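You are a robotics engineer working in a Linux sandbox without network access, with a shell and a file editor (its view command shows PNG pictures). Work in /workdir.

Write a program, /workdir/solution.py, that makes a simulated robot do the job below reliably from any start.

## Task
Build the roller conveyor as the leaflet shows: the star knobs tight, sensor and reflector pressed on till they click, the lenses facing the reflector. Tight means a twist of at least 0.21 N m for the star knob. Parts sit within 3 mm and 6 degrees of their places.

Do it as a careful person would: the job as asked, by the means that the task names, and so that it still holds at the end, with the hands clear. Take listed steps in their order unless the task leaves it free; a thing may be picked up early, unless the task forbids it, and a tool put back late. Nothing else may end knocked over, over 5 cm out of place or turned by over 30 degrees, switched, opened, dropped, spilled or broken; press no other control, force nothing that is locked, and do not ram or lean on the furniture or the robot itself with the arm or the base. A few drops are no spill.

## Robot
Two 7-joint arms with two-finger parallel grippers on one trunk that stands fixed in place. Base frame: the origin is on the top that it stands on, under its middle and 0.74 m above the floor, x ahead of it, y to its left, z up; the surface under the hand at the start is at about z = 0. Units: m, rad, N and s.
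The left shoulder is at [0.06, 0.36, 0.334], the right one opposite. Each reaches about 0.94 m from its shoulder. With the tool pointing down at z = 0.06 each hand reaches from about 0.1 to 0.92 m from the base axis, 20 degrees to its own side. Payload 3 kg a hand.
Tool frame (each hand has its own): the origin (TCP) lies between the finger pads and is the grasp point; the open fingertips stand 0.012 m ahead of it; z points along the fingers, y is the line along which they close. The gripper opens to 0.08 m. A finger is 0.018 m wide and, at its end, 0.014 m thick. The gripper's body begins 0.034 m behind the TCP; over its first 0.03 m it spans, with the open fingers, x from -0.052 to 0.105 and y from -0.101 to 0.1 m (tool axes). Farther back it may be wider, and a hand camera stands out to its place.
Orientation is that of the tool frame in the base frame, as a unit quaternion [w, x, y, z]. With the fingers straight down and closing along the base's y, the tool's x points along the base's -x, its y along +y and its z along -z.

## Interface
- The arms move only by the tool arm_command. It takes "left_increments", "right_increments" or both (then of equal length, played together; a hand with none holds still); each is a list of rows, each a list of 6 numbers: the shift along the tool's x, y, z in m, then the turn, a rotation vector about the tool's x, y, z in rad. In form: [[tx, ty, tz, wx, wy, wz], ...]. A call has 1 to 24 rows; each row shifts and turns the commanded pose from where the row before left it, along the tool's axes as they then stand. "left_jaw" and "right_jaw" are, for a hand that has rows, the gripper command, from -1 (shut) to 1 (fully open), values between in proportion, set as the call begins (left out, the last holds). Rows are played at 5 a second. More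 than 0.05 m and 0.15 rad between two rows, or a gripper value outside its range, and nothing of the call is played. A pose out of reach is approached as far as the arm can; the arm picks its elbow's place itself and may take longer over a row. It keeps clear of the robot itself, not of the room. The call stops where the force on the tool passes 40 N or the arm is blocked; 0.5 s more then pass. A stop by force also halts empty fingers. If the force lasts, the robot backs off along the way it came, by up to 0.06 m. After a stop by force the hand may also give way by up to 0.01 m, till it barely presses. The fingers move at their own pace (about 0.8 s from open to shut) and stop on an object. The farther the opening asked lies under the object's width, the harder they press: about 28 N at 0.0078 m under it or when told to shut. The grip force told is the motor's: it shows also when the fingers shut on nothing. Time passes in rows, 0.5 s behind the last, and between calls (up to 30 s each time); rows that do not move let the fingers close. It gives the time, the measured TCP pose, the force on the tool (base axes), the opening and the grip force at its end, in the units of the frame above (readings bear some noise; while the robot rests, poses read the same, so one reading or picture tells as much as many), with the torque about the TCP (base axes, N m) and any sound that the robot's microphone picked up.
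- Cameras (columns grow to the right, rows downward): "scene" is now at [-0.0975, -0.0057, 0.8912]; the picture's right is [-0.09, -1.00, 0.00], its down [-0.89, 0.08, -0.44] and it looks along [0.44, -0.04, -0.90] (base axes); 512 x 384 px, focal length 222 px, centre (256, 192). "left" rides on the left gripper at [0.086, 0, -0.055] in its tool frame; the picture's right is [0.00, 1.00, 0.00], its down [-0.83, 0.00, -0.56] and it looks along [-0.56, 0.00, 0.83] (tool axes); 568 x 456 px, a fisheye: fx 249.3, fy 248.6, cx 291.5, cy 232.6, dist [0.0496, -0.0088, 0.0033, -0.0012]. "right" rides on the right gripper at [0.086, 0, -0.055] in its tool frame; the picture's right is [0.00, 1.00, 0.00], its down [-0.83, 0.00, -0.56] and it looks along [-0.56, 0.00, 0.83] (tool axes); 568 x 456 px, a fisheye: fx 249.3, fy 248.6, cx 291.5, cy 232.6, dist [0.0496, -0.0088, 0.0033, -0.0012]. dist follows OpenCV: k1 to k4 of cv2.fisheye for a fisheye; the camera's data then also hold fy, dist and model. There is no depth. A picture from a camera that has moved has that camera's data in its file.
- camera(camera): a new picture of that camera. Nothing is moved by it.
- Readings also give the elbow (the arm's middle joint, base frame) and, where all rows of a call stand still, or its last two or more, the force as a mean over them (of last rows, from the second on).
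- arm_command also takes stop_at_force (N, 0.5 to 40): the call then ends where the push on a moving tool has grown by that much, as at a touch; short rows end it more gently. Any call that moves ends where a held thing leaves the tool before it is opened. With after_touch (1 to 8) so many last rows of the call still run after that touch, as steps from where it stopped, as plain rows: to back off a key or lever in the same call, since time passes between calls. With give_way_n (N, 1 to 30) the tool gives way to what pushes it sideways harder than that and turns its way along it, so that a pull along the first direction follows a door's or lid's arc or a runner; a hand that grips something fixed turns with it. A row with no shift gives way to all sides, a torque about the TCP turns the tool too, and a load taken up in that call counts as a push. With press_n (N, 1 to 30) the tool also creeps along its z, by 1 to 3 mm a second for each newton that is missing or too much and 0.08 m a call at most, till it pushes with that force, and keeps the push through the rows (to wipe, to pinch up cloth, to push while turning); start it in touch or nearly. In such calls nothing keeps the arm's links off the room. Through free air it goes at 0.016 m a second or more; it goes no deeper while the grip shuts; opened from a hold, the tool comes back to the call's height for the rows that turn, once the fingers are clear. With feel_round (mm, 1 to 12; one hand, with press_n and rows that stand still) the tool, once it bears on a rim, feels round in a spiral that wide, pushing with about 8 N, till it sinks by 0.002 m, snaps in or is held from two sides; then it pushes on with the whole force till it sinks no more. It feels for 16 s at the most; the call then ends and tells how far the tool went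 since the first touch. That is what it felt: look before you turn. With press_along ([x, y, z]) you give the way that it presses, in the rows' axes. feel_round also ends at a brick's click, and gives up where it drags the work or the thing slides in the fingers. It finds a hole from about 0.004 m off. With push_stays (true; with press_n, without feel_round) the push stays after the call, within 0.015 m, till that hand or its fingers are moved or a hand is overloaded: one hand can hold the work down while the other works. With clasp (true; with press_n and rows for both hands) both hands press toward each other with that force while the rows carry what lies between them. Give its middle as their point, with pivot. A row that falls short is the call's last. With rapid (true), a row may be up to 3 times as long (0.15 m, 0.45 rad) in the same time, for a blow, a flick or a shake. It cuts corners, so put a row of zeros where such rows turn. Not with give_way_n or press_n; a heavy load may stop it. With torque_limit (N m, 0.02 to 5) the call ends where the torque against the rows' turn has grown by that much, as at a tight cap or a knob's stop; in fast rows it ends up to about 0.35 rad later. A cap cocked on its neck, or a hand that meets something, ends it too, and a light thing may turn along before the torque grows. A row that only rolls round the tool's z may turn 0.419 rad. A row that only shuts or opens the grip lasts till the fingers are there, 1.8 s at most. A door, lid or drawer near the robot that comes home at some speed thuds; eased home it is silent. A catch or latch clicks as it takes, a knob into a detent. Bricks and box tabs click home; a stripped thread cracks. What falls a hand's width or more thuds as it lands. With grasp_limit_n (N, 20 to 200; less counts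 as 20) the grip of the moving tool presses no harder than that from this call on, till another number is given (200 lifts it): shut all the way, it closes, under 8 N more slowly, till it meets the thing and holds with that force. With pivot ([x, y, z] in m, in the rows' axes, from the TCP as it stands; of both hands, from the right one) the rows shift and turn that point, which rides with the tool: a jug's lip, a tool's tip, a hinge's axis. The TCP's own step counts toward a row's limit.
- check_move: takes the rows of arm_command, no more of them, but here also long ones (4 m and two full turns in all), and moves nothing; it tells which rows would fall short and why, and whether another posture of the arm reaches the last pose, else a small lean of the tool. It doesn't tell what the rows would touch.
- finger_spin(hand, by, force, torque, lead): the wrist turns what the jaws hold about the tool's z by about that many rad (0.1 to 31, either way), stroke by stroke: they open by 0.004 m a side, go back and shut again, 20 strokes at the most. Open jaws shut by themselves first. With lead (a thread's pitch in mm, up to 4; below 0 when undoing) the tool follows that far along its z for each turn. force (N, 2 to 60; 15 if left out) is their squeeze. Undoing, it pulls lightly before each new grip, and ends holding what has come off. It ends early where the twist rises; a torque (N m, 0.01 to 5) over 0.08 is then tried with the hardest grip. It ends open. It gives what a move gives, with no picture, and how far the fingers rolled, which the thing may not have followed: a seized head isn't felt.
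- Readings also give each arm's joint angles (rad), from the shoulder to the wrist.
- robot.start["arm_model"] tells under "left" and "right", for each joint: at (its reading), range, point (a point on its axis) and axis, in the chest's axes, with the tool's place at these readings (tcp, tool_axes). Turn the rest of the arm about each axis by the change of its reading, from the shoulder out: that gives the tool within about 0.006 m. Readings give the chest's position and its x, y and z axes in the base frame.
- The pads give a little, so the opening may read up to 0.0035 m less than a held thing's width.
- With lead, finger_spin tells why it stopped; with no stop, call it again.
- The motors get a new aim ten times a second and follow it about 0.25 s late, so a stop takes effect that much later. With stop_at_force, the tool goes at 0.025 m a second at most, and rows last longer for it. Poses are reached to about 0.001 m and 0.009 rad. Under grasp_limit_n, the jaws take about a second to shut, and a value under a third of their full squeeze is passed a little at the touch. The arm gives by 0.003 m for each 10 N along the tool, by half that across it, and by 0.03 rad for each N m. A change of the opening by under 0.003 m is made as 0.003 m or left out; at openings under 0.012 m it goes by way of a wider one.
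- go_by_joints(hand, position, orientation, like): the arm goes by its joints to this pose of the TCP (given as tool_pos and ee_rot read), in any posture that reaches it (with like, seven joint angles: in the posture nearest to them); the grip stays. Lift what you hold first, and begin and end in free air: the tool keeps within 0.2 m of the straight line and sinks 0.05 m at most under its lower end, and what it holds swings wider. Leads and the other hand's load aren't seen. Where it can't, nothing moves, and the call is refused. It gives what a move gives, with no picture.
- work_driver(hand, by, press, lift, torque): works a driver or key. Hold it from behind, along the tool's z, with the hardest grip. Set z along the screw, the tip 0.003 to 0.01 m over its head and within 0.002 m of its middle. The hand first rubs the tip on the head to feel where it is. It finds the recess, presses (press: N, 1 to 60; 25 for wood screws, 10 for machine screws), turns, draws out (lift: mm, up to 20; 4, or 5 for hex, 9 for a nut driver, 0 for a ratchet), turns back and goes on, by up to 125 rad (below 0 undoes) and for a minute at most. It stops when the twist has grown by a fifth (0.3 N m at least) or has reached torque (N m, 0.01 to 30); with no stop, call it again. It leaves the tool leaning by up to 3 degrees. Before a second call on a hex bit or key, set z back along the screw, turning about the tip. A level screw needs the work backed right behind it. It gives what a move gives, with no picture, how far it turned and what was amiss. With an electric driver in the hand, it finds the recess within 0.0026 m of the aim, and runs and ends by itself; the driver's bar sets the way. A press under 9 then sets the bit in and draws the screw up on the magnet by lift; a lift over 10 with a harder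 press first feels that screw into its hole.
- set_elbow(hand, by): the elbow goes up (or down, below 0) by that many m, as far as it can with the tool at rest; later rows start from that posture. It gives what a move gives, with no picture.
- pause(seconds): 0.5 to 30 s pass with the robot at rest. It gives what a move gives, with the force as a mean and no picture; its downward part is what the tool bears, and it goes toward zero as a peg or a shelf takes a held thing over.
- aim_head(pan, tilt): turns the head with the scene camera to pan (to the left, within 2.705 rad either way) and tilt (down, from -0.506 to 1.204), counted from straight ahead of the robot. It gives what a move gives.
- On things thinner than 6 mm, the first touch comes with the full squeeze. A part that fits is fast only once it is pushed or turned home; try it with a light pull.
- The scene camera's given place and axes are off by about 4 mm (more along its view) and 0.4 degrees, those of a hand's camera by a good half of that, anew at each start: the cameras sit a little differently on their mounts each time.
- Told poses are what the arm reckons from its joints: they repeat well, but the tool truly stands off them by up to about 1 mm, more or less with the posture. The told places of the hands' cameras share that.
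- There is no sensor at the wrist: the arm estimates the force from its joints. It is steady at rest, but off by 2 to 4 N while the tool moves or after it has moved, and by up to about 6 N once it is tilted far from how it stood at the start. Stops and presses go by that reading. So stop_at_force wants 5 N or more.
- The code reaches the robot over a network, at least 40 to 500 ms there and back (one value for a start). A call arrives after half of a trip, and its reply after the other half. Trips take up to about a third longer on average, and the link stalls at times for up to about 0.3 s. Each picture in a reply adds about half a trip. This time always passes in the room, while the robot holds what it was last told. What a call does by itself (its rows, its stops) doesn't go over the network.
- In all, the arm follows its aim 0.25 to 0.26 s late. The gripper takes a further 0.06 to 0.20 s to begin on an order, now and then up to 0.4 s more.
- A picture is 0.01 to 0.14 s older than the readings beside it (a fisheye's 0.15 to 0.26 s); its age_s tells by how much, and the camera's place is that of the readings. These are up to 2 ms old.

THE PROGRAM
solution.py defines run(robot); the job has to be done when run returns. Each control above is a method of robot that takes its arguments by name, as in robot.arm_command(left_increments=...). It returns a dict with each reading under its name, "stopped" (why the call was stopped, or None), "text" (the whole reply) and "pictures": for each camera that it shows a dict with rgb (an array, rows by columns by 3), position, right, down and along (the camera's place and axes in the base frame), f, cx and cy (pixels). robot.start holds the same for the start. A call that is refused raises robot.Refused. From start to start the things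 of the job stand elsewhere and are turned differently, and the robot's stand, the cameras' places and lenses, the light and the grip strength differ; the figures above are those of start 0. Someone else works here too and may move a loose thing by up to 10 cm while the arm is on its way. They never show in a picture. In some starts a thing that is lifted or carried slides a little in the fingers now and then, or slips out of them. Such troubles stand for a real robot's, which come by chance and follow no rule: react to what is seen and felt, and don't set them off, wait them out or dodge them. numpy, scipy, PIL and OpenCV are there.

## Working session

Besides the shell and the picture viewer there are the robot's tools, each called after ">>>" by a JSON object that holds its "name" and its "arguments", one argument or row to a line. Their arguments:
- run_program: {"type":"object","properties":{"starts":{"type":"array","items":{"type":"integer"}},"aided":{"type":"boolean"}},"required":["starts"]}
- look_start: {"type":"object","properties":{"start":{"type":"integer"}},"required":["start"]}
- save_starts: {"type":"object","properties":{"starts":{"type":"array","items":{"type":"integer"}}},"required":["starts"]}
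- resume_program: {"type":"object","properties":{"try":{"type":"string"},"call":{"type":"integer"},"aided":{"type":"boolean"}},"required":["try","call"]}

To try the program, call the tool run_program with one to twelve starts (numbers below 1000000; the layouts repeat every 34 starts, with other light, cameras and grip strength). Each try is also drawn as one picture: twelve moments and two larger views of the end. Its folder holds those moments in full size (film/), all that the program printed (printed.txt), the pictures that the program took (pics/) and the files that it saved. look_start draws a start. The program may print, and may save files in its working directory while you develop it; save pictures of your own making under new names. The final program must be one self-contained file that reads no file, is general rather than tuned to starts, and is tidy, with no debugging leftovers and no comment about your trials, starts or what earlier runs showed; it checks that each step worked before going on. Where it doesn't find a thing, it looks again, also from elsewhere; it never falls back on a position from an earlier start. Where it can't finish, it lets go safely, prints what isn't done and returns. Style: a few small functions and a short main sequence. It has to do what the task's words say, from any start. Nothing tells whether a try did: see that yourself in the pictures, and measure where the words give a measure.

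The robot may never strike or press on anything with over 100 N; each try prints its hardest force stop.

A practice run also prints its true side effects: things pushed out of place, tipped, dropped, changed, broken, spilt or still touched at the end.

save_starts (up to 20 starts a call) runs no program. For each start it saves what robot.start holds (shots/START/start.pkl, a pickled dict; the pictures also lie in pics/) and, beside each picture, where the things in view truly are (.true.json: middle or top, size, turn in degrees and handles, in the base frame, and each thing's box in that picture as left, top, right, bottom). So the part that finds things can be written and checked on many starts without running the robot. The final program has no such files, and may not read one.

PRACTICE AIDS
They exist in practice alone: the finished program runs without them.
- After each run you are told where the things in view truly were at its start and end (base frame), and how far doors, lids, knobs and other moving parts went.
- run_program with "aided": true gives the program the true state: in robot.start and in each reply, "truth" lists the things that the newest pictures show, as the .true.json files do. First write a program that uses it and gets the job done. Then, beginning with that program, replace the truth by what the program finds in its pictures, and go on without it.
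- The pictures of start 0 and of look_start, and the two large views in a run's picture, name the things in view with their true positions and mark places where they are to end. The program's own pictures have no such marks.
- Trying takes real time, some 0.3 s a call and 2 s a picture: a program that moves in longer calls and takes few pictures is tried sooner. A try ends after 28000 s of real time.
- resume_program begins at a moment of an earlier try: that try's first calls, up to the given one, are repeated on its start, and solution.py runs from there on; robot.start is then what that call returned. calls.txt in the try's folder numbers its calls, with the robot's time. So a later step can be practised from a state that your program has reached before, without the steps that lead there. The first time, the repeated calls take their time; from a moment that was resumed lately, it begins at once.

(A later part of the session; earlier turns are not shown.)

```bash
cd /workdir && cat dev/src/1_geom.py dev/src/2_parts.py dev/src/3_vision.py
```

```text
"""Builds the roller conveyor of the leaflet: rollers, guides, star knobs, sensor, reflector, end stop.

Parts are found by colour and measured by fitting their edge models to the pictures. Grasps and arm
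postures are planned against a box model of the table top. Each part is checked in the hand before it
is put in, and in its place afterwards. Poses are 4 x 4 matrices; lengths are in m unless marked mm.
"""
from contextlib import suppress
from dataclasses import dataclass
from functools import cached_property, lru_cache, partial
from heapq import heappop, heappush
from itertools import islice, product

import cv2
import numpy as np
from numpy.linalg import inv, norm
from scipy.spatial.transform import Rotation

MM = 0.001
DEG = np.pi / 180
NOTHING = np.zeros((0, 4, 4))


class Trouble(Exception):
    """A step that did not work as planned."""


class NoWay(Trouble):
    """A move that was not begun, for want of a clear way."""


def ranked(options):
    """Yields options by their sums of costs, least first, as (sum, option).

    Each option comes with an iterator of its costs, none below 0, which is run only as far as needed.
    """
    queue = [(0.0, index, option, costs) for index, (option, costs) in enumerate(options)]
    while queue:
        total, index, option, costs = heappop(queue)
        cost = next(costs, None)
        if cost is None:
            yield total, option
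        elif cost < np.inf:
            heappush(queue, (total + cost, index, option, costs))


def cheapest(options):
    return next(ranked(options), (np.inf, None))


# ---------------------------------------------------------------- poses and boxes

def pose(position=(0, 0, 0), turn=(0, 0, 0)):
    result = np.eye(4)
    result[:3, :3] = cv2.Rodrigues(np.array(turn, float))[0]
    result[:3, 3] = position
    return result


def shift(x=0.0, y=0.0, z=0.0):
    result = np.eye(4)
    result[:3, 3] = x, y, z
    return result


def turn(x=0.0, y=0.0, z=0.0):
    return pose(turn=(x, y, z))


def apply(transform, points):
    return np.asarray(points) @ transform[:3, :3].T + transform[:3, 3]


def difference(start, end):
    """The shift and the rotation vector that lead from one pose to another, in the first one's axes."""
    step = inv(start) @ end
    return np.concatenate([step[:3, 3], Rotation.from_matrix(step[:3, :3]).as_rotvec()])


def apart(first, second):
    return norm(first[:3, 3] - second[:3, 3])


def heading(of):
    return np.arctan2(of[1, 0], of[0, 0])


def raised(of, height):
    return shift(z=height) @ of


def at_height(of, z):
    return shift(z=z - of[2, 3]) @ of


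def upright(of, z):
    return shift(*of[:2, 3], z) @ turn(z=heading(of))


def pointing_down(x, y, z, yaw=0.0):
    return shift(x, y, z) @ turn(z=yaw) @ turn(y=np.pi)


def line(waypoints, step, angle):
    """Poses along straight legs through the waypoints, at most a step and an angle apart."""
    result = [waypoints[0]]
    for start, end in zip(waypoints, waypoints[1:]):
        way = difference(start, end)
        count = int(max(norm(way[:3]) / step, norm(way[3:]) / angle)) + 1
        result += [start @ pose(way[:3] * k / count, way[3:] * k / count) for k in range(1, count + 1)]
    return np.array(result)


def boxes(*spans):
    """Boxes given as (x0, x1, y0, y1, z0, z1) in mm, each as the matrix that maps the cube +-1 onto it."""
    limits = np.array(spans, float).reshape(-1, 3, 2) * MM
    return np.array([shift(*lim.mean(1)) @ np.diag([*abs(lim[:, 1] - lim[:, 0]) / 2, 1]) for lim in limits])


def unpack(solids):
    half = norm(solids[:, :3, :3], axis=1)
    return solids[:, :3, 3], solids[:, :3, :3] / half[:, None], half


def point_gaps(points, solids):
    """The distance of each point from the nearest box."""
    centre, axes, half = unpack(solids)
    local = points.reshape(-1, 3) @ axes - centre[:, None] @ axes
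    outside = np.maximum(abs(local) - half[:, None], 0)
    return np.sqrt(np.einsum('mni,mni->mn', outside, outside).min(0)).reshape(points.shape[:-1])


def gap(first, second, far=0.03):
    """The least gap between two sets of boxes by separating axes: below 0 where they overlap, `far` at most."""
    first = first.reshape(-1, 4, 4)
    (centre_a, axes_a, half_a), (centre_b, axes_b, half_b) = unpack(first), unpack(second)
    extent_a, extent_b = abs(first[:, :3, :3]).sum(2), abs(second[:, :3, :3]).sum(2)
    near = abs(centre_a[:, None] - centre_b) - extent_a[:, None] - extent_b < far
    i, j = np.nonzero(near.all(2))
    if not len(i):
        return far
    rows_a, rows_b = axes_a[i].transpose(0, 2, 1), axes_b[j].transpose(0, 2, 1)
    axes = np.concatenate([rows_a, rows_b, np.cross(rows_a[:, :, None], rows_b[:, None]).reshape(-1, 9, 3)], 1)
    axes /= np.maximum(norm(axes, axis=2, keepdims=True), 1e-9)
    spread = abs(axes @ first[i, :3, :3]).sum(2) + abs(axes @ second[j, :3, :3]).sum(2)
    gaps = abs(axes @ (centre_a[i] - centre_b[j])[..., None])[..., 0] - spread
    return min(far, np.where(spread > 1e-6, gaps, -np.inf).max(1).min())


def hidden(eye, points, solids):
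    """Tells for each point whether a box lies between it and the eye."""
    inward = inv(solids)
    start = inward[:, :3, :3] @ eye + inward[:, :3, 3]
    way = (points - eye) @ inward[:, :3, :3].transpose(0, 2, 1) + 1e-12
    low, high = (-1 - start[:, None]) / way, (1 - start[:, None]) / way
    enter, leave = np.minimum(low, high).max(2), np.maximum(low, high).min(2)
    return ((enter < leave) & (enter < 1) & (leave > 0)).any(0)


# ---------------------------------------------------------------- shapes of the parts (mm)

def prism(outline, low, high, step=3.0, smooth=False, rims=(True, True)):
    """Points on the edges of an upright prism, as rows: point, direction, both face normals, smoothness."""
    corners = np.c_[outline, np.zeros(len(outline))]
    sides = np.roll(corners, -1, 0) - corners
    up = np.array([0.0, 0.0, 1.0])
    normals = np.cross(sides, up) / norm(sides, axis=1)[:, None]
    rows = []

    def edge(start, way, first, second, soft):
        count = max(1, round(norm(way) / step))
        rows.extend([(start + way * (k + 0.5) / count) * MM, way / norm(way), first, second, [soft] * 3]
                    for k in range(count))

    for k, corner in enumerate(corners):
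        if high > low:
            edge(corner + low * up, (high - low) * up, normals[k - 1], normals[k], smooth)
        for z, face, wanted in ((low, -up, rims[0]), (high, up, rims[1])):
            if wanted:
                edge(corner + z * up, sides[k], normals[k] if high > low else up, face, False)
    return np.array(rows)


def rectangle(x0, x1, y0, y1):
    return [(x0, y0), (x1, y0), (x1, y1), (x0, y1)]


def circle(radius, x=0.0, y=0.0, count=32):
    angles = np.arange(count) * 2 * np.pi / count
    return np.c_[x + radius * np.cos(angles), y + radius * np.sin(angles)]


def star(grown=0.0):
    angles = np.arange(48) * np.pi / 24
    radius = grown + np.tile([15.6, 14.9, 13.0, 11.1, 10.3, 11.1, 13.0, 14.9], 6)
    return np.c_[radius * np.cos(angles), radius * np.sin(angles)]


def mark(outline, z, step=3.0):
    """The edges of a flat figure that faces up."""
    return prism(outline, z, z, step, rims=(False, True))


def rounded_block(x, y, z, radius, step):
    """The edges of a block with the half sides x, y and z, whose edges are rounded."""
    angles = (90 * np.arange(4)[:, None] + (10, 45, 80)).ravel() * DEG
    arcs, parts = np.c_[np.cos(angles), np.sin(angles)], []
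    for k in range(3):
        inner = np.roll([x, y, z], -k) - radius
        edges = prism(np.sign(arcs) * inner[:2] + radius * arcs, -inner[2], inner[2], step, True, (False, False))
        edges.reshape(4, 3, -1, 5, 3)[:, 1, :, 4] = 0
        parts.append(np.roll(edges, k, axis=2))
    return np.concatenate(parts)


def moved(transform, edges):
    result = edges.copy()
    result[:, :4] = edges[:, :4] @ transform[:3, :3].T
    result[:, 0] += transform[:3, 3]
    return result


def patch(colour, z, *outlines, weight=1.0, step=2.0):
    """A level area that shows a colour, or with a weight below 0 does not; an outline within another is a hole."""
    corners = np.concatenate(outlines, dtype=float)
    grid = np.mgrid[corners[:, 0].min() + 1:corners[:, 0].max():step,
                    corners[:, 1].min() + 1:corners[:, 1].max():step].reshape(2, -1).T
    within = [sum(cv2.pointPolygonTest(np.float32(outline), tuple(point), False) > 0 for outline in outlines) % 2 == 1
              for point in grid]
    return colour, weight, np.c_[grid[within], np.full(sum(within), z)] * MM


def oblong(colour, z, x, y, ground='table'):
    """The looks of a rectangle of one colour with the half sides x and y."""
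    rim = rectangle(-x - 9, x + 9, -y - 9, y + 9), rectangle(-x - 3, x + 3, -y - 3, y + 3)
    return [patch(colour, z, rectangle(1 - x, x - 1, 1 - y, y - 1)), patch(colour, z, *rim, weight=-0.5),
            patch(ground, z, *rim, weight=0.2)]


@dataclass(eq=False)
class Kind:
    """What is known about a sort of thing. Its origin is its middle; fingers close on it along its y."""
    name: str
    edges: np.ndarray
    solids: np.ndarray
    looks: list
    height: float  # of its origin over the table, where it is first looked for
    symmetry: int = 2  # how many times its outline repeats in a turn round z
    guesses: tuple = (0,)  # turns in degrees by which a first look may be mistaken
    fill: float = 1.0  # how much of its boxes' cross-section is solid
    width: float = 0.0  # between the fingers
    play: float = 0.006  # between it and each open finger
    offsets: tuple = (0,)  # where the fingers may take it, in mm from its middle toward the camera, best first
    heights: tuple = (0,)  # and in mm above its middle

    @property
    def half(self):
        return (abs(self.solids[:, :3, 3]) + abs(self.solids[:, :3, :3]).sum(2)).max(0)


RAIL_TOP = 0.06
RAIL_MIDDLE = 76
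NOTCHES = [170 - 48 * k for k in range(7)]
STUDS = (146, -94)
PEG, SLOT = -146, -178
ALONG_X = turn(y=np.pi / 2)


def frame_kind():
    """The frame, with its origin at the height of the rails' tops; y runs along them toward the drive."""
    cuts = [(y, 4.15) for y in NOTCHES] + [(SLOT, 7.35)]
    outline = [(64.8, -196.3), (86.3, -196.3), (86.3, 196.3), (64.8, 196.3)]
    outline += [p for y, w in cuts for p in ((64.8, y + w), (74.8, y + w), (74.8, y - w), (64.8, y - w))]
    rail = np.concatenate([
        mark(outline, 0, 5), prism(rectangle(64.8, 86.3, -196.3, 196.3), -38, 0, 12, rims=(True, False)),
        prism(rectangle(72, 80, PEG - 4, PEG + 4), 0, 11.2, 3, rims=(False, True)),
        *[prism(circle(3, RAIL_MIDDLE, y, 16), 16, 28, 3, True, (False, True)) for y in STUDS]])
    solids = np.concatenate([
        boxes((-102, -87, 146, 196, -34, -4), (-87, 87, 131, 161, -60, -38), (-87, 87, -161, -131, -60, -38)),
        *[boxes((s * 65, s * 87, -196.5, 196.5, -38, 0), (s * 72, s * 80, PEG - 4, PEG + 4, 0, 11),
                *[(s * 73, s * 79, y - 3, y + 3, 0, 28) for y in STUDS],
                *[(s * 87, s * 112, y - 15, y + 15, -60, -56) for y in (-146, 146)],
                *[(s * 95, s * 105, y - 5, y + 5, -56, -51) for y in (-146, 146)]) for s in (-1, 1)]])
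    looks = [patch('metal', 0, *[rectangle(s * 67, s * 85, -195, 195) for s in (-1, 1)], step=4),
             patch('metal', -38, *[rectangle(-60, 60, y - 13, y + 13) for y in (-146, 146)], weight=0.5, step=4),
             patch('metal', 0, rectangle(-100, 100, -210, 210), rectangle(-90, 90, -200, 200), weight=-0.5, step=4),
             patch('metal', -38, rectangle(-40, 40, -125, 125), weight=-0.3, step=6)]
    return Kind('frame', np.concatenate([rail, moved(np.diag([-1.0, 1, 1, 1]), rail)]), solids, looks, RAIL_TOP)


def leaflet_kind():
    """The leaning board of the leaflet, with its origin in the middle of its lower front edge."""
    lean, slope = turn(y=-60 * DEG), np.tan(30 * DEG)
    looks = [patch('table', -6, rectangle(-12, -3, -210, 210), weight=0.3, step=6)]
    for z in (5, 60, 120, 180):
        x = z * slope
        looks += [patch('paper', z, rectangle(x, x + 6, -208, 208), weight=0.15, step=6),
                  patch('paper', z, *[rectangle(x, x + 6, s * 192, s * 208) for s in (-1, 1)], weight=0.15, step=4),
                  patch('paper', z, *[rectangle(x, x + 6, s * 214, s * 230) for s in (-1, 1)], weight=-0.2, step=4)]
    solids = np.concatenate([lean @ boxes((0, 302, -211, 211, -10, 0)), boxes((70, 195, -211, 211, 0, 100))])
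    return Kind('leaflet', moved(lean, mark(rectangle(0, 300, -210, 210), 0, 8)), solids, looks, 0.006, 1)


def rack_kind(slots):
    y = 23 * slots - 5
    walls = [rectangle(66, 81, -y, y), rectangle(-81, -66, -y, y)]
    edges = np.concatenate([prism(wall, -5, 11, 5) for wall in walls] + [prism(rectangle(-81, 81, -y, y), -11, -5, 5)])
    looks = [patch('wood', 11, *walls, step=3), *oblong('wood', 11, 81, y)[1:],
             patch('table', 0, rectangle(-81, 81, -y, y), weight=-0.5, step=6)]
    solids = boxes((66, 81, -y, y, -11, 11), (-81, -66, -y, y, -11, 11), (-81, 81, -y, y, -11, -5))
    return Kind('rack', edges, solids, looks, 0.011)


def roller_kind(name, colour):
    end = np.concatenate([mark(circle(11.1, count=48), 62.7), mark(circle(3.15, count=16), 74),
                          prism(circle(3.95, count=16), 62.7, 73.2, 1.5, True, (True, False))])
    edges = np.concatenate([prism(circle(12.5), -61, 61, 4, True, (False, False)), end, moved(turn(x=np.pi), end)])
    solids = boxes(*[(-x, x, -y, y, -z, z) for x, y, z in ((61, 12.5, 7), (61, 7, 12.5), (61, 10.3, 10.3), (74, 3.3, 3.3))])
    return Kind(name, moved(ALONG_X, edges), solids,
                oblong(colour, 6, 62, 10, 'ground'), 0.02, fill=0.85, width=0.025, play=0.003,
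                offsets=(0, 15, -15, 30, -30), heights=(4, 7))


def block_kind(name, colour, x, y, z, radius, *marks, **details):
    step = max(x / 30, 2)
    body = rounded_block(x, y, z, radius, step) if radius else prism(rectangle(-x, x, -y, y), -z, z, step)
    return Kind(name, np.concatenate([body, *marks]), boxes((-x, x, -y, y, -z, z)), oblong(colour, z, x, y), z * MM,
                fill=0.9, width=2 * y * MM, **details)


FRAME, LEAFLET, RACKS = frame_kind(), leaflet_kind(), [rack_kind(4), rack_kind(3)]
DRIVE_ROLLER, STEEL_ROLLER = roller_kind('drive roller', 'black'), roller_kind('steel roller', 'steel')
GUIDE = block_kind('side guide', 'yellow', 152, 10, 8, 0, *[mark(circle(3.4, x, 0, 16), 8) for x in (-120, 120)],
                   play=0.0035, offsets=(15, 0, 30, -20, 50, 70, -45), heights=(10.5, 12.5, 14.5))
END_STOP = block_kind('end stop', 'red', 74, 7, 23, 1.6,
                      offsets=(0, 15, -15, 35, -35, 50, -50, 62, -62), heights=(14, 21))
SENSOR, REFLECTOR = (block_kind(name, colour, 9, 10, 18, radius, guesses=range(0, 180, 30), heights=(13, 18))
                     for name, colour, radius in (('light sensor', 'blue', 1.5), ('reflector', 'white', 1.1)))
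KNOB = Kind('star knob',
            np.concatenate([prism(star(), 0, 11.5, 3, True), mark(circle(4.2, count=16), 11.5),
                            prism(circle(7.5, count=20), -11.5, 0, 3, True, (True, False))]),
            np.concatenate([*[turn(z=k * np.pi / 3) @ boxes((-15, 15, -3, 3, 0, 11.5)) for k in range(3)],
                            boxes((-9, 9, -9, 9, 0, 11.5), (-7.5, 7.5, -7.5, 7.5, -11.5, 0))]),
            [patch('black', 11.5, star(-1), circle(5), weight=0.6), patch('metal', 11.5, star(-1), weight=0.4),
             patch('black', 11.5, circle(3.5), weight=-0.2), patch('black', 11.5, circle(24), star(3), weight=-0.5),
             patch('wood', 11.5, circle(24), star(3), weight=-0.5), patch('table', 11.5, circle(24), star(3), weight=0.3)],
            0.0115, 6, (0, 20, 40), 0.8, 0.028, 0.004, heights=(10, 14, 17, 19.5))


# ---------------------------------------------------------------- pictures

# Shades as (log red/green, log blue/green, log green) less those of the table top, and the colours they count for.
SHADES = {'table': (0, 0, 0), 'grey': (0.22, -0.05, -0.05), 'black': (0.22, -0.05, -0.9), 'white': (0.25, -0.06, 0.55),
          'wood': (0.42, -0.31, -0.3), 'yellow': (0.36, -1.0, 0.4), 'red': (0.95, -0.15, -0.3),
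          'blue': (-0.05, 0.42, -0.2)}
BLENDS = {'metal': ('grey', 'white', 'black'), 'steel': ('grey', 'white'), 'paper': ('grey', 'white'),
          'ground': ('table', 'wood'), 'lens': ('red', 'wood')}


class View:
    """A picture, the pose of its camera, and boxes round the hand that carried the camera."""

    def __init__(self, picture, camera, hand=NOTHING):
        self.lens, self.camera, self.hand = picture, camera, hand
        self.image = cv2.GaussianBlur(picture['rgb'].astype(np.float32), (0, 0), 0.6)

    @cached_property
    def shares(self):
        """For each shade, how likely each pixel is to be of it."""
        logs = np.log(cv2.GaussianBlur(self.image, (0, 0), 0.7) + 8)
        shades = np.dstack([logs[..., 0] - logs[..., 1], logs[..., 2] - logs[..., 1], logs[..., 1]])
        plain = shades[(abs(shades[..., 1]) < 0.15) & (shades[..., 2] > 3.6)]
        shades -= np.median(plain[plain[:, 0] < np.percentile(plain[:, 0], 8) + 0.09], axis=0)
        odds = np.array([np.exp(-norm((shades - np.float32(shade)) * np.float32([1, 1, 0.22]), axis=2) / 0.03)
                         for shade in SHADES.values()]) + 1e-30
        return dict(zip(SHADES, odds / odds.sum(0)))

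    def colour(self, name, points):
        """How far rows of points in the room show a colour."""
        image = sum(self.shares[shade] for shade in BLENDS.get(name, [name]))
        return self.sample(self.pixels(apply(inv(self.camera), points)), image)

    def sharpness(self, points, blockers):
        """How well the camera sees each point: 0 where it is hidden or out of the picture."""
        eye = self.camera[:3, 3]
        seen = self.inside(self.pixels(apply(inv(self.camera), points)))
        seen[seen] = ~hidden(eye, points[seen], np.concatenate([blockers, self.hand]))
        return seen * abs(eye[2] - points[:, 2]) / norm(eye - points, axis=1) ** 3

    def pixels(self, points):
        """Where points given in the camera's axes appear."""
        lens, radius = self.lens, np.hypot(points[..., 0], points[..., 1]) + 1e-12
        angle = np.arctan2(radius, points[..., 2])
        if 'dist' in lens:
            angle = np.minimum(angle, 1.5)
            bent = angle * np.polyval([*lens['dist'][::-1], 1], angle ** 2)
        else:
            bent = np.tan(np.minimum(angle, 1.5))
        scale = np.array([lens['f'], lens.get('fy', lens['f'])])
        return points[..., :2] * (bent / radius)[..., None] * scale + (lens['cx'], lens['cy'])

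    def inside(self, pixels):
        height, width = self.image.shape[:2]
        within = (pixels > 4).all(-1) & (pixels < (width - 5, height - 5)).all(-1)
        return within & (norm(pixels - (self.lens['cx'], self.lens['cy']), axis=-1) < 280)

    def sample(self, pixels, image=None):
        pixels = pixels.astype(np.float32)
        return cv2.remap(self.image if image is None else image, pixels[..., 0], pixels[..., 1], cv2.INTER_LINEAR)

    def visible(self, edges, place, blockers):
        """The edge points that the camera can see, for a model at a place in the camera's axes."""
        eye = inv(place)[:3, 3]
        sight = eye - edges[:, 0]
        facing = np.einsum('nkj,nj->nk', edges[:, 2:4], sight) > 0
        keep = np.where(edges[:, 4, 0] > 0, facing[:, 0] != facing[:, 1], facing.any(1))
        edges = edges[keep & self.inside(self.pixels(apply(place, edges[:, 0])))]
        points = apply(self.camera @ place, edges[:, 0])
        sight = self.camera[:3, 3] - points
        points += 3 * MM * sight / norm(sight, axis=1)[:, None]
        return edges[~hidden(self.camera[:3, 3], points, np.concatenate([blockers, self.hand]))]

    def nearest_edges(self, edges, place, reach):
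        """For each model point the picture's edge beside it: its pixel, its normal and how clear it is."""
        pixels = self.pixels(apply(place, edges[:, 0]))
        along = self.pixels(apply(place, edges[:, 0] + 1e-4 * edges[:, 1])) - pixels
        along /= norm(along, axis=1)[:, None] + 1e-12
        across = along[:, ::-1] * (1, -1)
        offsets = np.arange(-reach - 1, reach + 1.1, 0.5)
        profile = sum(self.sample((pixels + k * along)[:, None] + offsets[:, None] * across[:, None])
                      for k in (-1, 0, 1)) / 3
        slope = norm(profile[:, 2:] - profile[:, :-2], axis=2)
        before, middle, after = slope[:, :-2], slope[:, 1:-1], slope[:, 2:]
        peaks = np.where((middle >= before) & (middle >= after), middle, 0)
        best = np.arange(len(pixels)), np.argmax(np.sqrt(peaks) * np.exp(-(offsets[2:-2] / reach) ** 2), 1)
        bend = np.minimum(before[best] - 2 * middle[best] + after[best], -1e-6)
        found = offsets[2:-2][best[1]] + np.clip(0.25 * (before[best] - after[best]) / bend, -0.3, 0.3)
        return pixels + found[:, None] * across, across, np.clip((peaks[best] - 2) / 7, 0, 1)


def told_camera(picture):
    axes = np.array([picture['right'], picture['down'], picture['along']]).T
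    return pose(picture['position'], Rotation.from_matrix(axes).as_rotvec())


def match(views, kind, places, spread, blockers, reaches):
    """Finds the parameters for which the model's edges fall on those of the pictures.

    places(parameters) gives the model's pose in each camera's axes, spread how far each parameter may be
    from 0. Returns the parameters and the share of visible edge points that lie on a clear edge.
    """
    spread, values, share = np.array(spread, float), np.zeros(len(spread)), 0.0
    core = kind.solids @ np.diag([1, kind.fill, kind.fill, 1])

    def misses(scaled):
        return np.concatenate([((view.pixels(apply(place, points)) - targets) * normals).sum(1) for view, place,
                               (points, targets, normals, _) in zip(views, places(scaled * spread), found) if len(points)])

    for reach in reaches:
        found = []
        for view, place in zip(views, places(values * spread)):
            seen = view.visible(kind.edges, place, np.concatenate([blockers, view.camera @ place @ core]))
            found.append((seen[:, 0], *(view.nearest_edges(seen, place, reach) if len(seen) else ([], [], []))))
        clear = np.concatenate([entry[3] for entry in found])
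        if len(clear) < 12:
            return values * spread, 0.0
        miss = misses(values)
        rates = np.array([(misses(values + 1e-3 * unit) - miss) / 1e-3 for unit in np.eye(len(values))]).T
        for scale in np.geomspace(reach / 2, max(reach / 6, 0.35), 4):
            weights = 2 * clear / (1 + (miss / scale) ** 2)
            step = -np.linalg.solve(rates.T @ (rates * weights[:, None]) + np.eye(len(values)),
                                    rates.T @ (weights * miss) + values)
            values, miss = values + step, miss + rates @ step
        share = np.mean(clear * np.exp(-(miss / 0.9) ** 2))
    return values * spread, share


def fit(views, kind, starts, spread, blockers, reaches=(5, 4, 3, 2, 1.5)):
    """The best pose of a thing near some starting poses, the first preferred, and the share of edges that agree.

    spread is the doubt along and round the thing's own axes, in mm and degrees.
    """
    cameras, results = [inv(view.camera) for view in views], []
    for start in starts:
        values, share = match(views, kind, lambda v: [camera @ start @ pose(v[:3], v[3:]) for camera in cameras],
                              np.array(spread) * ([MM] * 3 + [DEG] * 3), blockers, reaches)
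        results.append((start @ pose(values[:3], values[3:]), share))
    return max(results, key=lambda result: result[1] + 0.02 * (result is results[0]))


def lengthwise(place):
    """Starting poses for a fit, so that it does not take one edge at a part's end for the next."""
    return [place @ shift(x * MM) for x in (0, -2, 2)]


def sweep(views, kind, area, blockers, count, yaws=None):
    """The poses in an area (x0, x1, y0, y1) at which the pictures, laid onto the table, best match a kind's looks."""
    margin = max(norm(points[:, :2], axis=1).max() for *_, points in kind.looks)
    cell = max(2 * MM, margin / 45)
    rim = int(margin / cell) + 2
    grid = np.mgrid[area[0] - rim * cell:area[1] + rim * cell:cell, area[2] - rim * cell:area[3] + rim * cell:cell]
    layers = {}
    for colour, z in {(colour, points[0, 2]) for colour, _, points in kind.looks}:
        plane = np.dstack([*grid, np.full(grid.shape[1:], kind.height + z)])
        rough = plane[::5, ::5]
        weights = [cv2.resize(view.sharpness(rough.reshape(-1, 3), blockers).reshape(rough.shape[:2]), None, fx=5, fy=5)
                   [:grid.shape[1], :grid.shape[2]] for view in views]
        shown = sum(weight * view.colour(colour, plane) for view, weight in zip(views, weights))
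        layers[colour, z] = np.float32((shown + 0.003) / (sum(weights) + 0.01))
    if yaws is None:
        yaws = np.arange(0, 2 * np.pi / kind.symmetry, min(0.26, 7 * MM / margin))
    best, best_yaw = np.full(grid.shape[1:], -np.inf), np.zeros(grid.shape[1:])
    for yaw in yaws:
        score = 0
        for colour, weight, points in kind.looks:
            kernel = np.zeros((2 * rim + 1,) * 2, np.float32)
            np.add.at(kernel, tuple(np.round(apply(turn(z=yaw), points)[:, :2].T / cell).astype(int) + rim), 1)
            score = score + cv2.filter2D(layers[colour, points[0, 2]], -1, kernel * weight / len(points))
        best_yaw[score > best] = yaw
        best = np.maximum(best, score)
    best[:rim] = best[-rim:] = best[:, :rim] = best[:, -rim:] = -1
    peaks = (best == cv2.dilate(best, np.ones((13, 13)))) & (best > 0)
    found = sorted(zip(*np.nonzero(peaks)), key=lambda at: -best[at])[:count]
    return [(shift(*grid[:, i, j], kind.height) @ turn(z=best_yaw[i, j]), best[i, j]) for i, j in found]
```

```bash
cd /workdir && cat dev/src/4_arm.py dev/src/5_cell.py
```

```text
# ---------------------------------------------------------------- arms

OPEN = 0.08
LEVER = np.array([1, 1, 1, 0.1, 0.1, 0.1])  # weighs a turn against a shift
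HAND = boxes((-18, 18, -103, 103, -55, -34), (-27, 27, -104, 104, -115, -55), (-54, -26, -19, 19, -86, -40),
             (20, 90, -6, 6, -98, -64), (-45, 45, -45, 45, -200, -100))
CAMERA = pose((0.094, 0, -0.066), (0, -34 * DEG, 0)) @ boxes((-13, 13, -18, 18, -15, 15))
ROBOT_BODY = boxes((-250, 95, -35, 35, 0, 125), (-75, 75, -65, 65, 0, 80), (-250, 25, -35, 35, 0, 1000),
                   (-20, 125, 295, 425, 0, 400), (-20, 125, -425, -295, 0, 400))
SHOULDERS = np.concatenate([shift(0.06, y) @ turn(z=k * np.pi / 8) @ boxes((-94, 94, -19, 19, 0, 380))
                            for y in (0.36, -0.36) for k in range(8)])  # the robot lets no hand come nearer
KEEP_OUT = np.concatenate([boxes((-500, 1500, -1500, 1500, -100, 0)), SHOULDERS])


def finger_boxes(opening):
    y = opening / 2 / MM
    return boxes(*[(-x, x, side * (y + inner), side * (y + outer), low, high) for side in (1, -1)
                   for x, inner, outer, low, high in ((9, 0, 15, -7, 12), (10, 4, 17.5, -12, -7), (10, 7, 21, -19, -12),
                                                      (11, 7, 27, -34, -19))])


@lru_cache(maxsize=None)
def hand_boxes(opening):
    return np.concatenate([finger_boxes(opening), HAND, CAMERA])


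class Arm:
    """One arm: its kinematics, its commanded pose and its camera's mount."""

    def __init__(self, cell, name):
        self.cell, self.name, self.side = cell, name, 1 if name == 'left' else -1
        model = cell.robot.start['arm_model'][name]
        chest = np.array(cell.robot.start['chest position'])
        self.zero, (self.low, self.high) = np.array(model['at']), np.array(model['range']).T
        self.points = np.array(model['point']) + chest
        self.axes = np.array(model['axis']) / norm(model['axis'], axis=1)[:, None]
        self.twists = np.zeros((7, 4, 4))
        self.twists[:, :3, :3] = np.cross(np.eye(3), self.axes[:, None])
        self.twists[:, :3, 3] = np.cross(self.points, self.axes)
        self.tool = shift(*(model['tcp'] + chest))
        self.tool[:3, :3] = Rotation.from_matrix(np.array(model['tool_axes']).T).as_matrix()
        self.aim, self.agreed = self.pose, 1
        self.opening, self.held, self.grip = OPEN, None, None
        self.mount = inv(self.pose) @ told_camera(cell.robot.start['pictures'][name])
        self.parked, self.shunned = False, []
        self.rest()

    def reading(self, key):
        return np.array(self.cell.state[f'{self.name}_{key}'])

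    @property
    def pose(self):
        return pose(self.reading('tool_pos'), Rotation.from_quat(np.roll(self.reading('ee_rot'), -1)).as_rotvec())

    @property
    def joints(self):
        return self.reading('joint angles')

    @property
    def width(self):
        return float(self.reading('width'))

    def holds(self):
        return bool(self.held) and abs(self.width - self.held.kind.width) < 4 * MM

    def look(self):
        picture = self.cell.robot.camera(camera=self.name)['pictures'][self.name]
        hand = np.concatenate([finger_boxes(self.width), HAND])
        return View(picture, self.pose @ self.mount, self.pose @ hand)

    def chain(self, joints):
        """For rows of joint angles: the tool poses, and a point on and the direction of each joint's axis."""
        moved, points, axes = np.tile(np.eye(4), (len(joints), 1, 1)), [], []
        for twist, point, axis, angle in zip(self.twists, self.points, self.axes, (joints - self.zero).T):
            points.append(moved[:, :3, :3] @ point + moved[:, :3, 3])
            axes.append(moved[:, :3, :3] @ axis)
            angle = angle[:, None, None]
            moved = moved @ (np.eye(4) + np.sin(angle) * twist + (1 - np.cos(angle)) * (twist @ twist))
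        return moved @ self.tool, np.stack(points, 1), np.stack(axes, 1)

    def step_toward(self, joints, goal, damping):
        """One least-squares step of the joints toward a tool pose, and how far off they were."""
        tools, points, axes = self.chain(joints)
        spin = Rotation.from_matrix(goal[:3, :3] @ tools[:, :3, :3].transpose(0, 2, 1)).as_rotvec()
        error = np.c_[goal[:3, 3] - tools[:, :3, 3], spin]
        rates = np.concatenate([np.cross(axes, tools[:, None, :3, 3] - points), axes], 2)
        step = rates @ np.linalg.solve(rates.transpose(0, 2, 1) @ rates + damping * np.eye(6), error[..., None])
        return step[..., 0], norm(error, axis=1)

    def postures(self, goal):
        """Joint angles that reach a tool pose, spread over all ways of holding the elbow and the wrist."""
        low, high = np.array([[-2, -1.2, -1.8, 1.2, -2.2, -0.3, -3.5], [2, 1.2, 1.8, 3, 2.2, 1.6, 2]])
        joints = np.vstack([self.joints, np.random.default_rng(0).uniform(low, high, (80, 7))])
        for _ in range(28):
            step, error = self.step_toward(joints, goal, 2e-4)
            step /= np.maximum(1, abs(step).max(1, keepdims=True) / 0.6)
            joints = np.clip(joints + step, self.low + 0.06, self.high - 0.06)
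        return joints[(error < 1e-3) & (abs(joints[:, 4]) < 2.3)]

    def track(self, joints, poses):
        """The joint angles that each given posture passes through when the tool follows the poses."""
        tracks = []
        for goal in poses:
            for _ in range(2):
                joints = joints + self.step_toward(joints, goal, 1e-5)[0]
            tracks.append(joints)
        return np.stack(tracks, 1)

    def balls(self, joints):
        """The centres of balls that cover the links from the upper arm to the wrist."""
        points = self.chain(joints.reshape(-1, 7))[1]
        shoulder, upper, elbow, wrist, flange = (points[:, k] for k in (0, 2, 3, 4, 6))
        centres = [(shoulder + 2 * upper) / 3, upper, elbow, (2 * elbow + wrist) / 3, (elbow + 2 * wrist) / 3,
                   wrist, (wrist + flange) / 2]
        return np.stack(centres, 1).reshape(*joints.shape[:-1], -1, 3)

    def rest(self):
        """Notes where the links and the hand stand while the other arm works."""
        self.links = np.vstack([self.points[1] + (0, 0, 0.04), self.balls(self.joints)])
        self.solids = np.concatenate([[shift(*centre) @ boxes((-65, 65) * 3)[0] for centre in self.links[1:]],
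                                      self.pose @ hand_boxes(self.opening)])

    def room(self, balls):
        """How far the links are from coming too near the other arm or a large thing."""
        between = norm(balls[..., None, :] - self.cell.other(self).links, axis=-1).min(-1)
        return np.minimum(point_gaps(balls, self.cell.large_obstacles()) - 0.075, between - 0.21)

    def strain(self, tracks):
        """How awkward each joint track is: infinite where it passes a limit or a link comes too near something."""
        spare, balls = np.minimum(tracks - self.low, self.high - tracks).min(1), self.balls(tracks)
        room = self.room(balls).min((1, 2))
        jumps = abs(np.diff(tracks, axis=1)).max((1, 2), initial=0)
        elbow = balls[:, :, 2, 2].min(1)
        cost = ((np.maximum(0.35 - spare, 0) ** 2).sum(1) * 10 + np.maximum(0.06 - room, 0) * 20
                + np.maximum(0.6 - elbow, 0) * 6 + np.maximum(jumps - 0.2, 0) * 5)
        least_spare = min(0.03, np.minimum(self.joints - self.low, self.high - self.joints).min() - 0.02)
        least_room = min(0, self.room(self.balls(self.joints)).min() - 0.005)
        return np.where((spare.min(1) > least_spare) & (room > least_room) & (jumps < 0.6), cost, np.inf)

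    def entries(self, waypoints):
        """Postures at the first waypoint from which the tool can follow the rest, with their strain, best first."""
        joints = self.postures(waypoints[0])
        if not len(joints):
            return []
        strain = self.strain(self.track(joints, line(waypoints, 0.025, 0.15)))
        order = np.argsort(strain + 0.08 * norm(joints - self.joints, axis=1))
        return [(joints[k], strain[k]) for k in order if strain[k] < 3.3]

    def load(self):
        """Boxes round the hand and what it holds, in the tool's axes."""
        held = [self.grip @ self.held.kind.solids] if self.held else []
        return np.concatenate([hand_boxes(self.opening), *held])

    def clearance(self, poses):
        return gap(poses[:, None] @ self.load(), np.concatenate([self.cell.obstacles(self.held), self.cell.other(self).solids]))

    def command(self, goals, step=0.04, angle=0.13, rest=0, opening=None, **options):
        """Moves the tool on straight lines through the goals and returns the reply."""
        poses = line([self.aim, *goals], step, angle)
        rows = [difference(a, b).round(6).tolist() for a, b in zip(poses, poses[1:])] + [[0.0] * 6] * rest
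        if opening is not None:
            self.opening = min(opening, OPEN)
            options[f'{self.name}_jaw'] = 2 * self.opening / OPEN - 1
        for first in range(0, len(rows), 24):
            reply = self.cell.do('arm_command', **{f'{self.name}_increments': rows[first:first + 24]}, **options)
            if reply['stopped']:
                break
        self.aim = poses[-1]
        if 'now the measured one' in (reply['stopped'] or ''):
            self.aim, self.agreed = self.pose, 1
        elif reply['stopped']:
            self.aim, self.agreed = min(line(poses, 0.0003, 0.005), key=lambda on: norm(difference(on, self.pose) * LEVER)), 2
        return reply

    def reckon(self):
        """Keeps the commanded pose in step with the readings, which scatter a little round it in free air."""
        error = difference(self.aim, self.pose)
        self.agreed = 1 if norm(error[:3]) > 2 * MM or norm(error[3:]) > 0.015 else min(self.agreed + 1, 6)
        self.aim = self.aim @ pose(error[:3] / self.agreed, error[3:] / self.agreed)

    def press(self, force, goals=(), **options):
        """Pushes straight down with a force while the tool moves through the goals; returns the reply."""
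        reply = self.command(goals, press_n=force, press_along=(-self.aim[2, :3]).tolist(), **options)
        self.aim, self.agreed = at_height(self.aim, self.pose[2, 3]), 0
        return reply

    def move(self, *goals, **options):
        """A move through free air that has to arrive."""
        reply = self.command(goals, **options)
        self.reckon()
        if reply['stopped'] or apart(self.pose, goals[-1]) > 8 * MM:
            raise Trouble(f'the {self.name} hand was held up: {reply["stopped"] or "it fell short"}')

    def verdict(self, waypoints):
        """What the robot says to a move through the waypoints."""
        poses = line([self.aim, *waypoints], 1, 1)
        rows = [difference(a, b).round(6).tolist() for a, b in zip(poses, poses[1:])]
        return self.cell.robot.check_move(**{f'{self.name}_increments': rows})['text']

    def in_reach(self, waypoints):
        return 'every row is in reach' in self.verdict(waypoints)

    def allowed(self, tool):
        """Asks the robot whether any posture takes the tool to a pose."""
        self.cell.make_way(self)
        verdict = self.verdict([tool])
        return 'every row is in reach' in verdict or 'another posture' in verdict

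    def clear(self, way):
        """Tells whether the hand keeps clear of things on a way, or where its ends are tight, not much tighter."""
        now, ends = self.clearance(self.aim[None]), self.clearance(np.array([way[0], way[-1]]))
        return self.clearance(line(way, 0.012, 0.1)) >= min(8 * MM, now / 2, now - MM, max(ends / 2, 0))

    def follow(self, way, path, limit=np.inf):
        """Goes by a way to the start of a path, if it is clear and the arm can do both, under a strain, and get away."""
        if not self.clear([self.aim, *way, path[0]]):
            return False
        lead = self.track(self.joints[None], line([self.aim, *way, path[0]], 0.025, 0.15))
        tracks = np.concatenate([lead, self.track(lead[:, -1], line(path, 0.025, 0.15))], 1)
        if not (self.strain(tracks)[0] < limit and any(self.outlets(lead[:, -1], path[0])) and self.in_reach([*way, *path])):
            return False
        self.move(*way, path[0], rest=1)
        return True

    def glide(self, path, limit):
        """Goes to the start of a path on straight lines, as low as is clear."""
        start, end = self.aim, path[0]
        heights = sorted({max(height, start[2, 3], end[2, 3]) for height in (0.0, 0.14, 0.18, 0.24, 0.32)})
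        ways = [[at_height(start, height), at_height(end, height)] for height in heights] + [[]]
        return any(self.follow(way, path, limit) for way in ways)

    def outlets(self, postures, start):
        """The poses in free air to which postures can draw back from a pose, as (cost, index, pose, joints)."""
        for pull, height in product((0, 0.3, 0.6, 1), (0.2, 0.28, 0.36)):
            gate = at_height(shift(*pull * ((0.38, 0.0) - start[:2, 3])) @ start, max(height, start[2, 3]))
            if self.clearance(gate[None]) > 0.02 and self.clear([start, gate]):
                tracks = self.track(postures, line([start, gate], 0.025, 0.15))
                for index, strain in enumerate(self.strain(tracks)):
                    if strain < np.inf:
                        yield strain + apart(start, gate), index, gate, tracks[index, -1]

    def swing(self, joints, goal):
        """Changes to a posture by the joints; tells whether it got there."""
        try:
            reply = self.cell.do('go_by_joints', hand=self.name, position=goal[:3, 3].tolist(), like=joints.tolist(),
                                 orientation=np.roll(Rotation.from_matrix(goal[:3, :3]).as_quat(), 1).tolist())
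        except NoWay:
            return False
        self.aim, self.agreed = goal, 5
        self.reckon()
        if reply['stopped']:
            raise Trouble(f'the {self.name} hand was held up: {reply["stopped"]}')
        return True

    def change_posture(self, entries, path):
        """Draws back into free air, swings to the posture of one of the entries and goes to the start of the path."""
        def costs(cost, first, second):
            yield cost + 0.08 * norm(second - first)
            way = np.linspace(first, second, 40)
            tools = self.chain(way)[0]
            places = tools[:, :3, 3]
            chord = np.linspace(places[0], places[-1], 40)
            direct = norm(places[:, None] - chord, axis=2).min(1).max() < 0.18
            high = places[0, 2] > 0.19 and places[:, 2].min() > chord[:, 2].min() - 0.04
            level = not self.held or tools[:, 2, 2].max() < -0.4
            clear = direct and high and level and self.clearance(tools) > 0.02 and self.room(self.balls(way)).min() > 0
            yield 0 if clear else np.inf

        inlets = list(self.outlets(np.array([joints for joints, _ in entries]), path[0]))
        for _ in range(4):
            outlets = [(0, 0, None, self.joints), *self.outlets(self.joints[None], self.aim)]
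            options = [((out, gate, second, index), costs(leave + enter + entries[index][1], first, second))
                       for leave, _, out, first in outlets for enter, index, gate, second in inlets]
            for _, (out, gate, joints, index) in islice(ranked(options), 12):
                if out is None or self.follow([], [out]):
                    if self.swing(joints, gate) and self.follow([], path):
                        return True
                    inlets = [inlet for inlet in inlets if norm(inlet[3] - joints) > 0.5]
                    break
        return False

    def travel(self, path):
        """Brings the tool to the first pose of a path, in a posture from which it can follow the rest."""
        if self.glide(path, 0.6):
            return
        entries = self.entries(path)[:16]
        if entries and (self.glide(path, entries[0][1] + 0.5) or self.change_posture(entries, path)):
            return
        if not self.glide(path, np.inf):
            self.shunned.append(path[0])
            raise NoWay(f'the {self.name} arm finds no way to {path[0][:3, 3].round(3)}')

    def park(self):
        self.travel([pointing_down(0.36, self.side * 0.72, 0.38, self.side * 0.7)])
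        self.parked = True
        self.rest()

    def set_fingers(self, opening):
        if not opening or self.held or abs(opening - self.opening) > MM:
            self.command([], rest=1, opening=opening)
        self.opening = self.width


# ---------------------------------------------------------------- the things on the table

TABLE_TOP = (0.06, 0.72, -0.6, 0.6)
VIEWPOINTS = [(0.38, 0.04), (0.44, -0.03), (0.35, 0.1)]
UNSEEN = boxes((100, 800, -600, 600, 0, 90), (600, 800, -400, 400, 0, 270))
STOCK = {DRIVE_ROLLER: 1, STEEL_ROLLER: 6, GUIDE: 2, KNOB: 4, SENSOR: 1, REFLECTOR: 1, END_STOP: 1}


@dataclass(eq=False)
class Thing:
    kind: Kind
    pose: np.ndarray
    fitted: bool = False

    @property
    def solids(self):
        return self.pose @ self.kind.solids


class Cell:
    """The robot and what it knows of the things on the table."""

    def __init__(self, robot):
        self.robot, self.state, self.things = robot, robot.start, []
        self.frame = self.leaflet = None
        self.pushed, self.heard = 0.0, ''
        self.arms = [Arm(self, 'left'), Arm(self, 'right')]

    def do(self, control, **arguments):
        try:
            self.state = getattr(self.robot, control)(**arguments)
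        except self.robot.Refused as refusal:
            raise NoWay(f'{control} was refused: {refusal}') from refusal
        self.heard += str(self.state.get('heard', ''))
        return self.state

    def other(self, arm):
        return self.arms[arm is self.arms[0]]

    def make_way(self, arm):
        """Parks the other arm: only one of them is ever over the table."""
        if not self.other(arm).parked:
            self.other(arm).park()

    def use(self, arm):
        self.make_way(arm)
        arm.parked = False

    def loose(self, kind):
        return [thing for thing in self.things if thing.kind is kind and not thing.fitted]

    def solids(self, *without):
        return np.concatenate([ROBOT_BODY, *[thing.solids for thing in self.things if thing not in without]])

    def obstacles(self, *without):
        return np.concatenate([KEEP_OUT, self.solids(*without), NOTHING if self.frame else UNSEEN])

    def large_obstacles(self):
        fixed = [self.frame.pose @ boxes((-87, 87, -197, 197, -60, 35))] if self.frame else [UNSEEN]
        return np.concatenate([KEEP_OUT, ROBOT_BODY, *fixed, self.leaflet.solids if self.leaflet else NOTHING])

    def resting(self, kind, place):
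        """The pose of a thing that stands at a place: on the table, or a roller in a rack."""
        racked = any(thing.kind in RACKS and point_gaps(place[:3, 3], thing.solids) < 0.02 for thing in self.things)
        return upright(place, kind.height if racked else kind.half[2])

    def find(self, kind, views, count, area=TABLE_TOP, without=(), yaws=None):
        """The poses of up to so many things of a kind that are not yet known, the surest first."""
        others = [thing for thing in self.things if thing not in without]
        blockers, results = self.solids(*without), []
        screens = np.concatenate([ROBOT_BODY, *[thing.solids for thing in others if thing.fitted or thing.kind is LEAFLET]])
        taken = self.solids(*without, *[thing for thing in others if thing.kind in RACKS and 'roller' in kind.name])
        for start, score in sweep(views, kind, area, screens, 2 * count + 4, yaws):
            if score > 0.7 and gap(start @ kind.solids, taken) > -9 * MM:
                doubt = 4 + 30 * kind.half[1]
                place, share = fit(views, kind, [start @ turn(z=guess * DEG) for guess in kind.guesses],
                                   (doubt, doubt, 1, 0.3, 0.3, 5), blockers, (doubt, 0.7 * doubt, 4, 3, 2, 1.5))
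                results.append((score + share, share, place))
        found = []
        for _, share, place in sorted(results, key=lambda result: -result[0]):
            if share > 0.35 and len(found) < count and gap(place @ kind.solids, taken) > -5 * MM:
                found.append(place)
                taken = np.concatenate([taken, place @ kind.solids])
        return found


def views_from(arm, poses):
    views = []
    for goal in poses:
        arm.travel([goal])
        views.append(arm.look())
    return views


def calibrate(arm, views, frame):
    """Finds how the hand's camera sits on its mount from views of the frame, and corrects the views."""
    cameras = [inv(view.camera) for view in views]
    spread = np.array([6, 6, 0.3, 0.1, 0.1, 1.5, 2.5, 2.5, 2.5, 0.3, 0.3, 0.3]) * np.tile(np.repeat([MM, DEG], 3), 2)
    values, share = match(views, FRAME, lambda v: [inv(pose(v[6:9], v[9:])) @ camera @ frame @ pose(v[:3], v[3:6])
                                                   for camera in cameras], spread, NOTHING, (8, 6, 4, 3, 2, 1.5, 1.5))
    if share < 0.5:
        raise Trouble(f'the {arm.name} camera does not see the frame clearly')
    correction = pose(values[6:9], values[9:])
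    arm.mount = arm.mount @ correction
    for view in views:
        view.camera = view.camera @ correction
    return frame @ pose(values[:3], values[3:6])


def find_leaflet(cell):
    arm = min(cell.arms, key=lambda arm: arm.parked)
    cell.use(arm)
    x, y = cell.frame.pose[:2, 3]
    for aside in (0, 0.15, -0.15):
        views = views_from(arm, [pointing_down(x + 0.09, y + aside, 0.37) @ turn(y=-0.25)])
        for place in cell.find(LEAFLET, views, 1, (x + 0.095, x + 0.3, y - 0.3, y + 0.3), [cell.leaflet],
                               np.arange(-40, 41, 2) * DEG):
            cell.things = [thing for thing in cell.things if thing is not cell.leaflet] + [Thing(LEAFLET, place)]
            cell.leaflet = cell.things[-1]
            return
    raise Trouble('the leaflet is not to be seen')


def overview(arm, spot):
    """Pictures of an arm's side of the table and of its middle."""
    x, y = spot
    return views_from(arm, [pointing_down(x, y + arm.side * 0.32, 0.28) @ turn(y=0.4),
                            pointing_down(x + 0.04, y, 0.24) @ turn(y=0.4)])


def note_things(cell, views):
    """Finds the leaflet, the racks and the parts that are not yet fitted."""
    cell.things = [thing for thing in cell.things if thing.fitted or thing is cell.leaflet]
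    find_leaflet(cell)
    for kind, count in {**dict.fromkeys(RACKS, 1), **STOCK}.items():
        count -= sum(thing.kind is kind for thing in cell.things)
        cell.things += [Thing(kind, place) for place in (cell.find(kind, views, count) if count else [])]


def survey(cell):
    """Looks the table over with both hands' cameras, measures the frame and notes all that is there."""
    for arm in cell.arms:
        arm.move(at_height(arm.aim, 0.38), pointing_down(0.42, arm.side * 0.42, 0.38))
        arm.rest()
    wide, frames = [], []
    for arm in cell.arms[::-1]:
        cell.use(arm)
        wide += overview(arm, VIEWPOINTS[0])
        views = wide[-2:] + views_from(arm, [pointing_down(0.38, 0.05, 0.21, yaw * arm.side) for yaw in (-1.3, 0, 1.3)])
        if not frames:
            starts = [start @ turn(z=yaw) for start, _ in sweep(views, FRAME, TABLE_TOP, NOTHING, 2) for yaw in (0, np.pi)]
            frames.append(fit(views, FRAME, starts, (8, 8, 1, 0.3, 0.3, 2), NOTHING, (9, 7, 5, 4, 3))[0])
        frames.append(calibrate(arm, views, frames[-1]))
    cell.frame = Thing(FRAME, frames[1] @ pose(*np.split(difference(*frames[1:]) / 2, 2)), True)
    cell.things.append(cell.frame)
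    note_things(cell, wide)


def look_again(cell, attempt):
    """Looks for the loose things anew, each time from another place."""
    views = []
    for arm in sorted(cell.arms, key=lambda arm: arm.parked):
        cell.use(arm)
        views += overview(arm, VIEWPOINTS[attempt % len(VIEWPOINTS)])
    note_things(cell, views)
```

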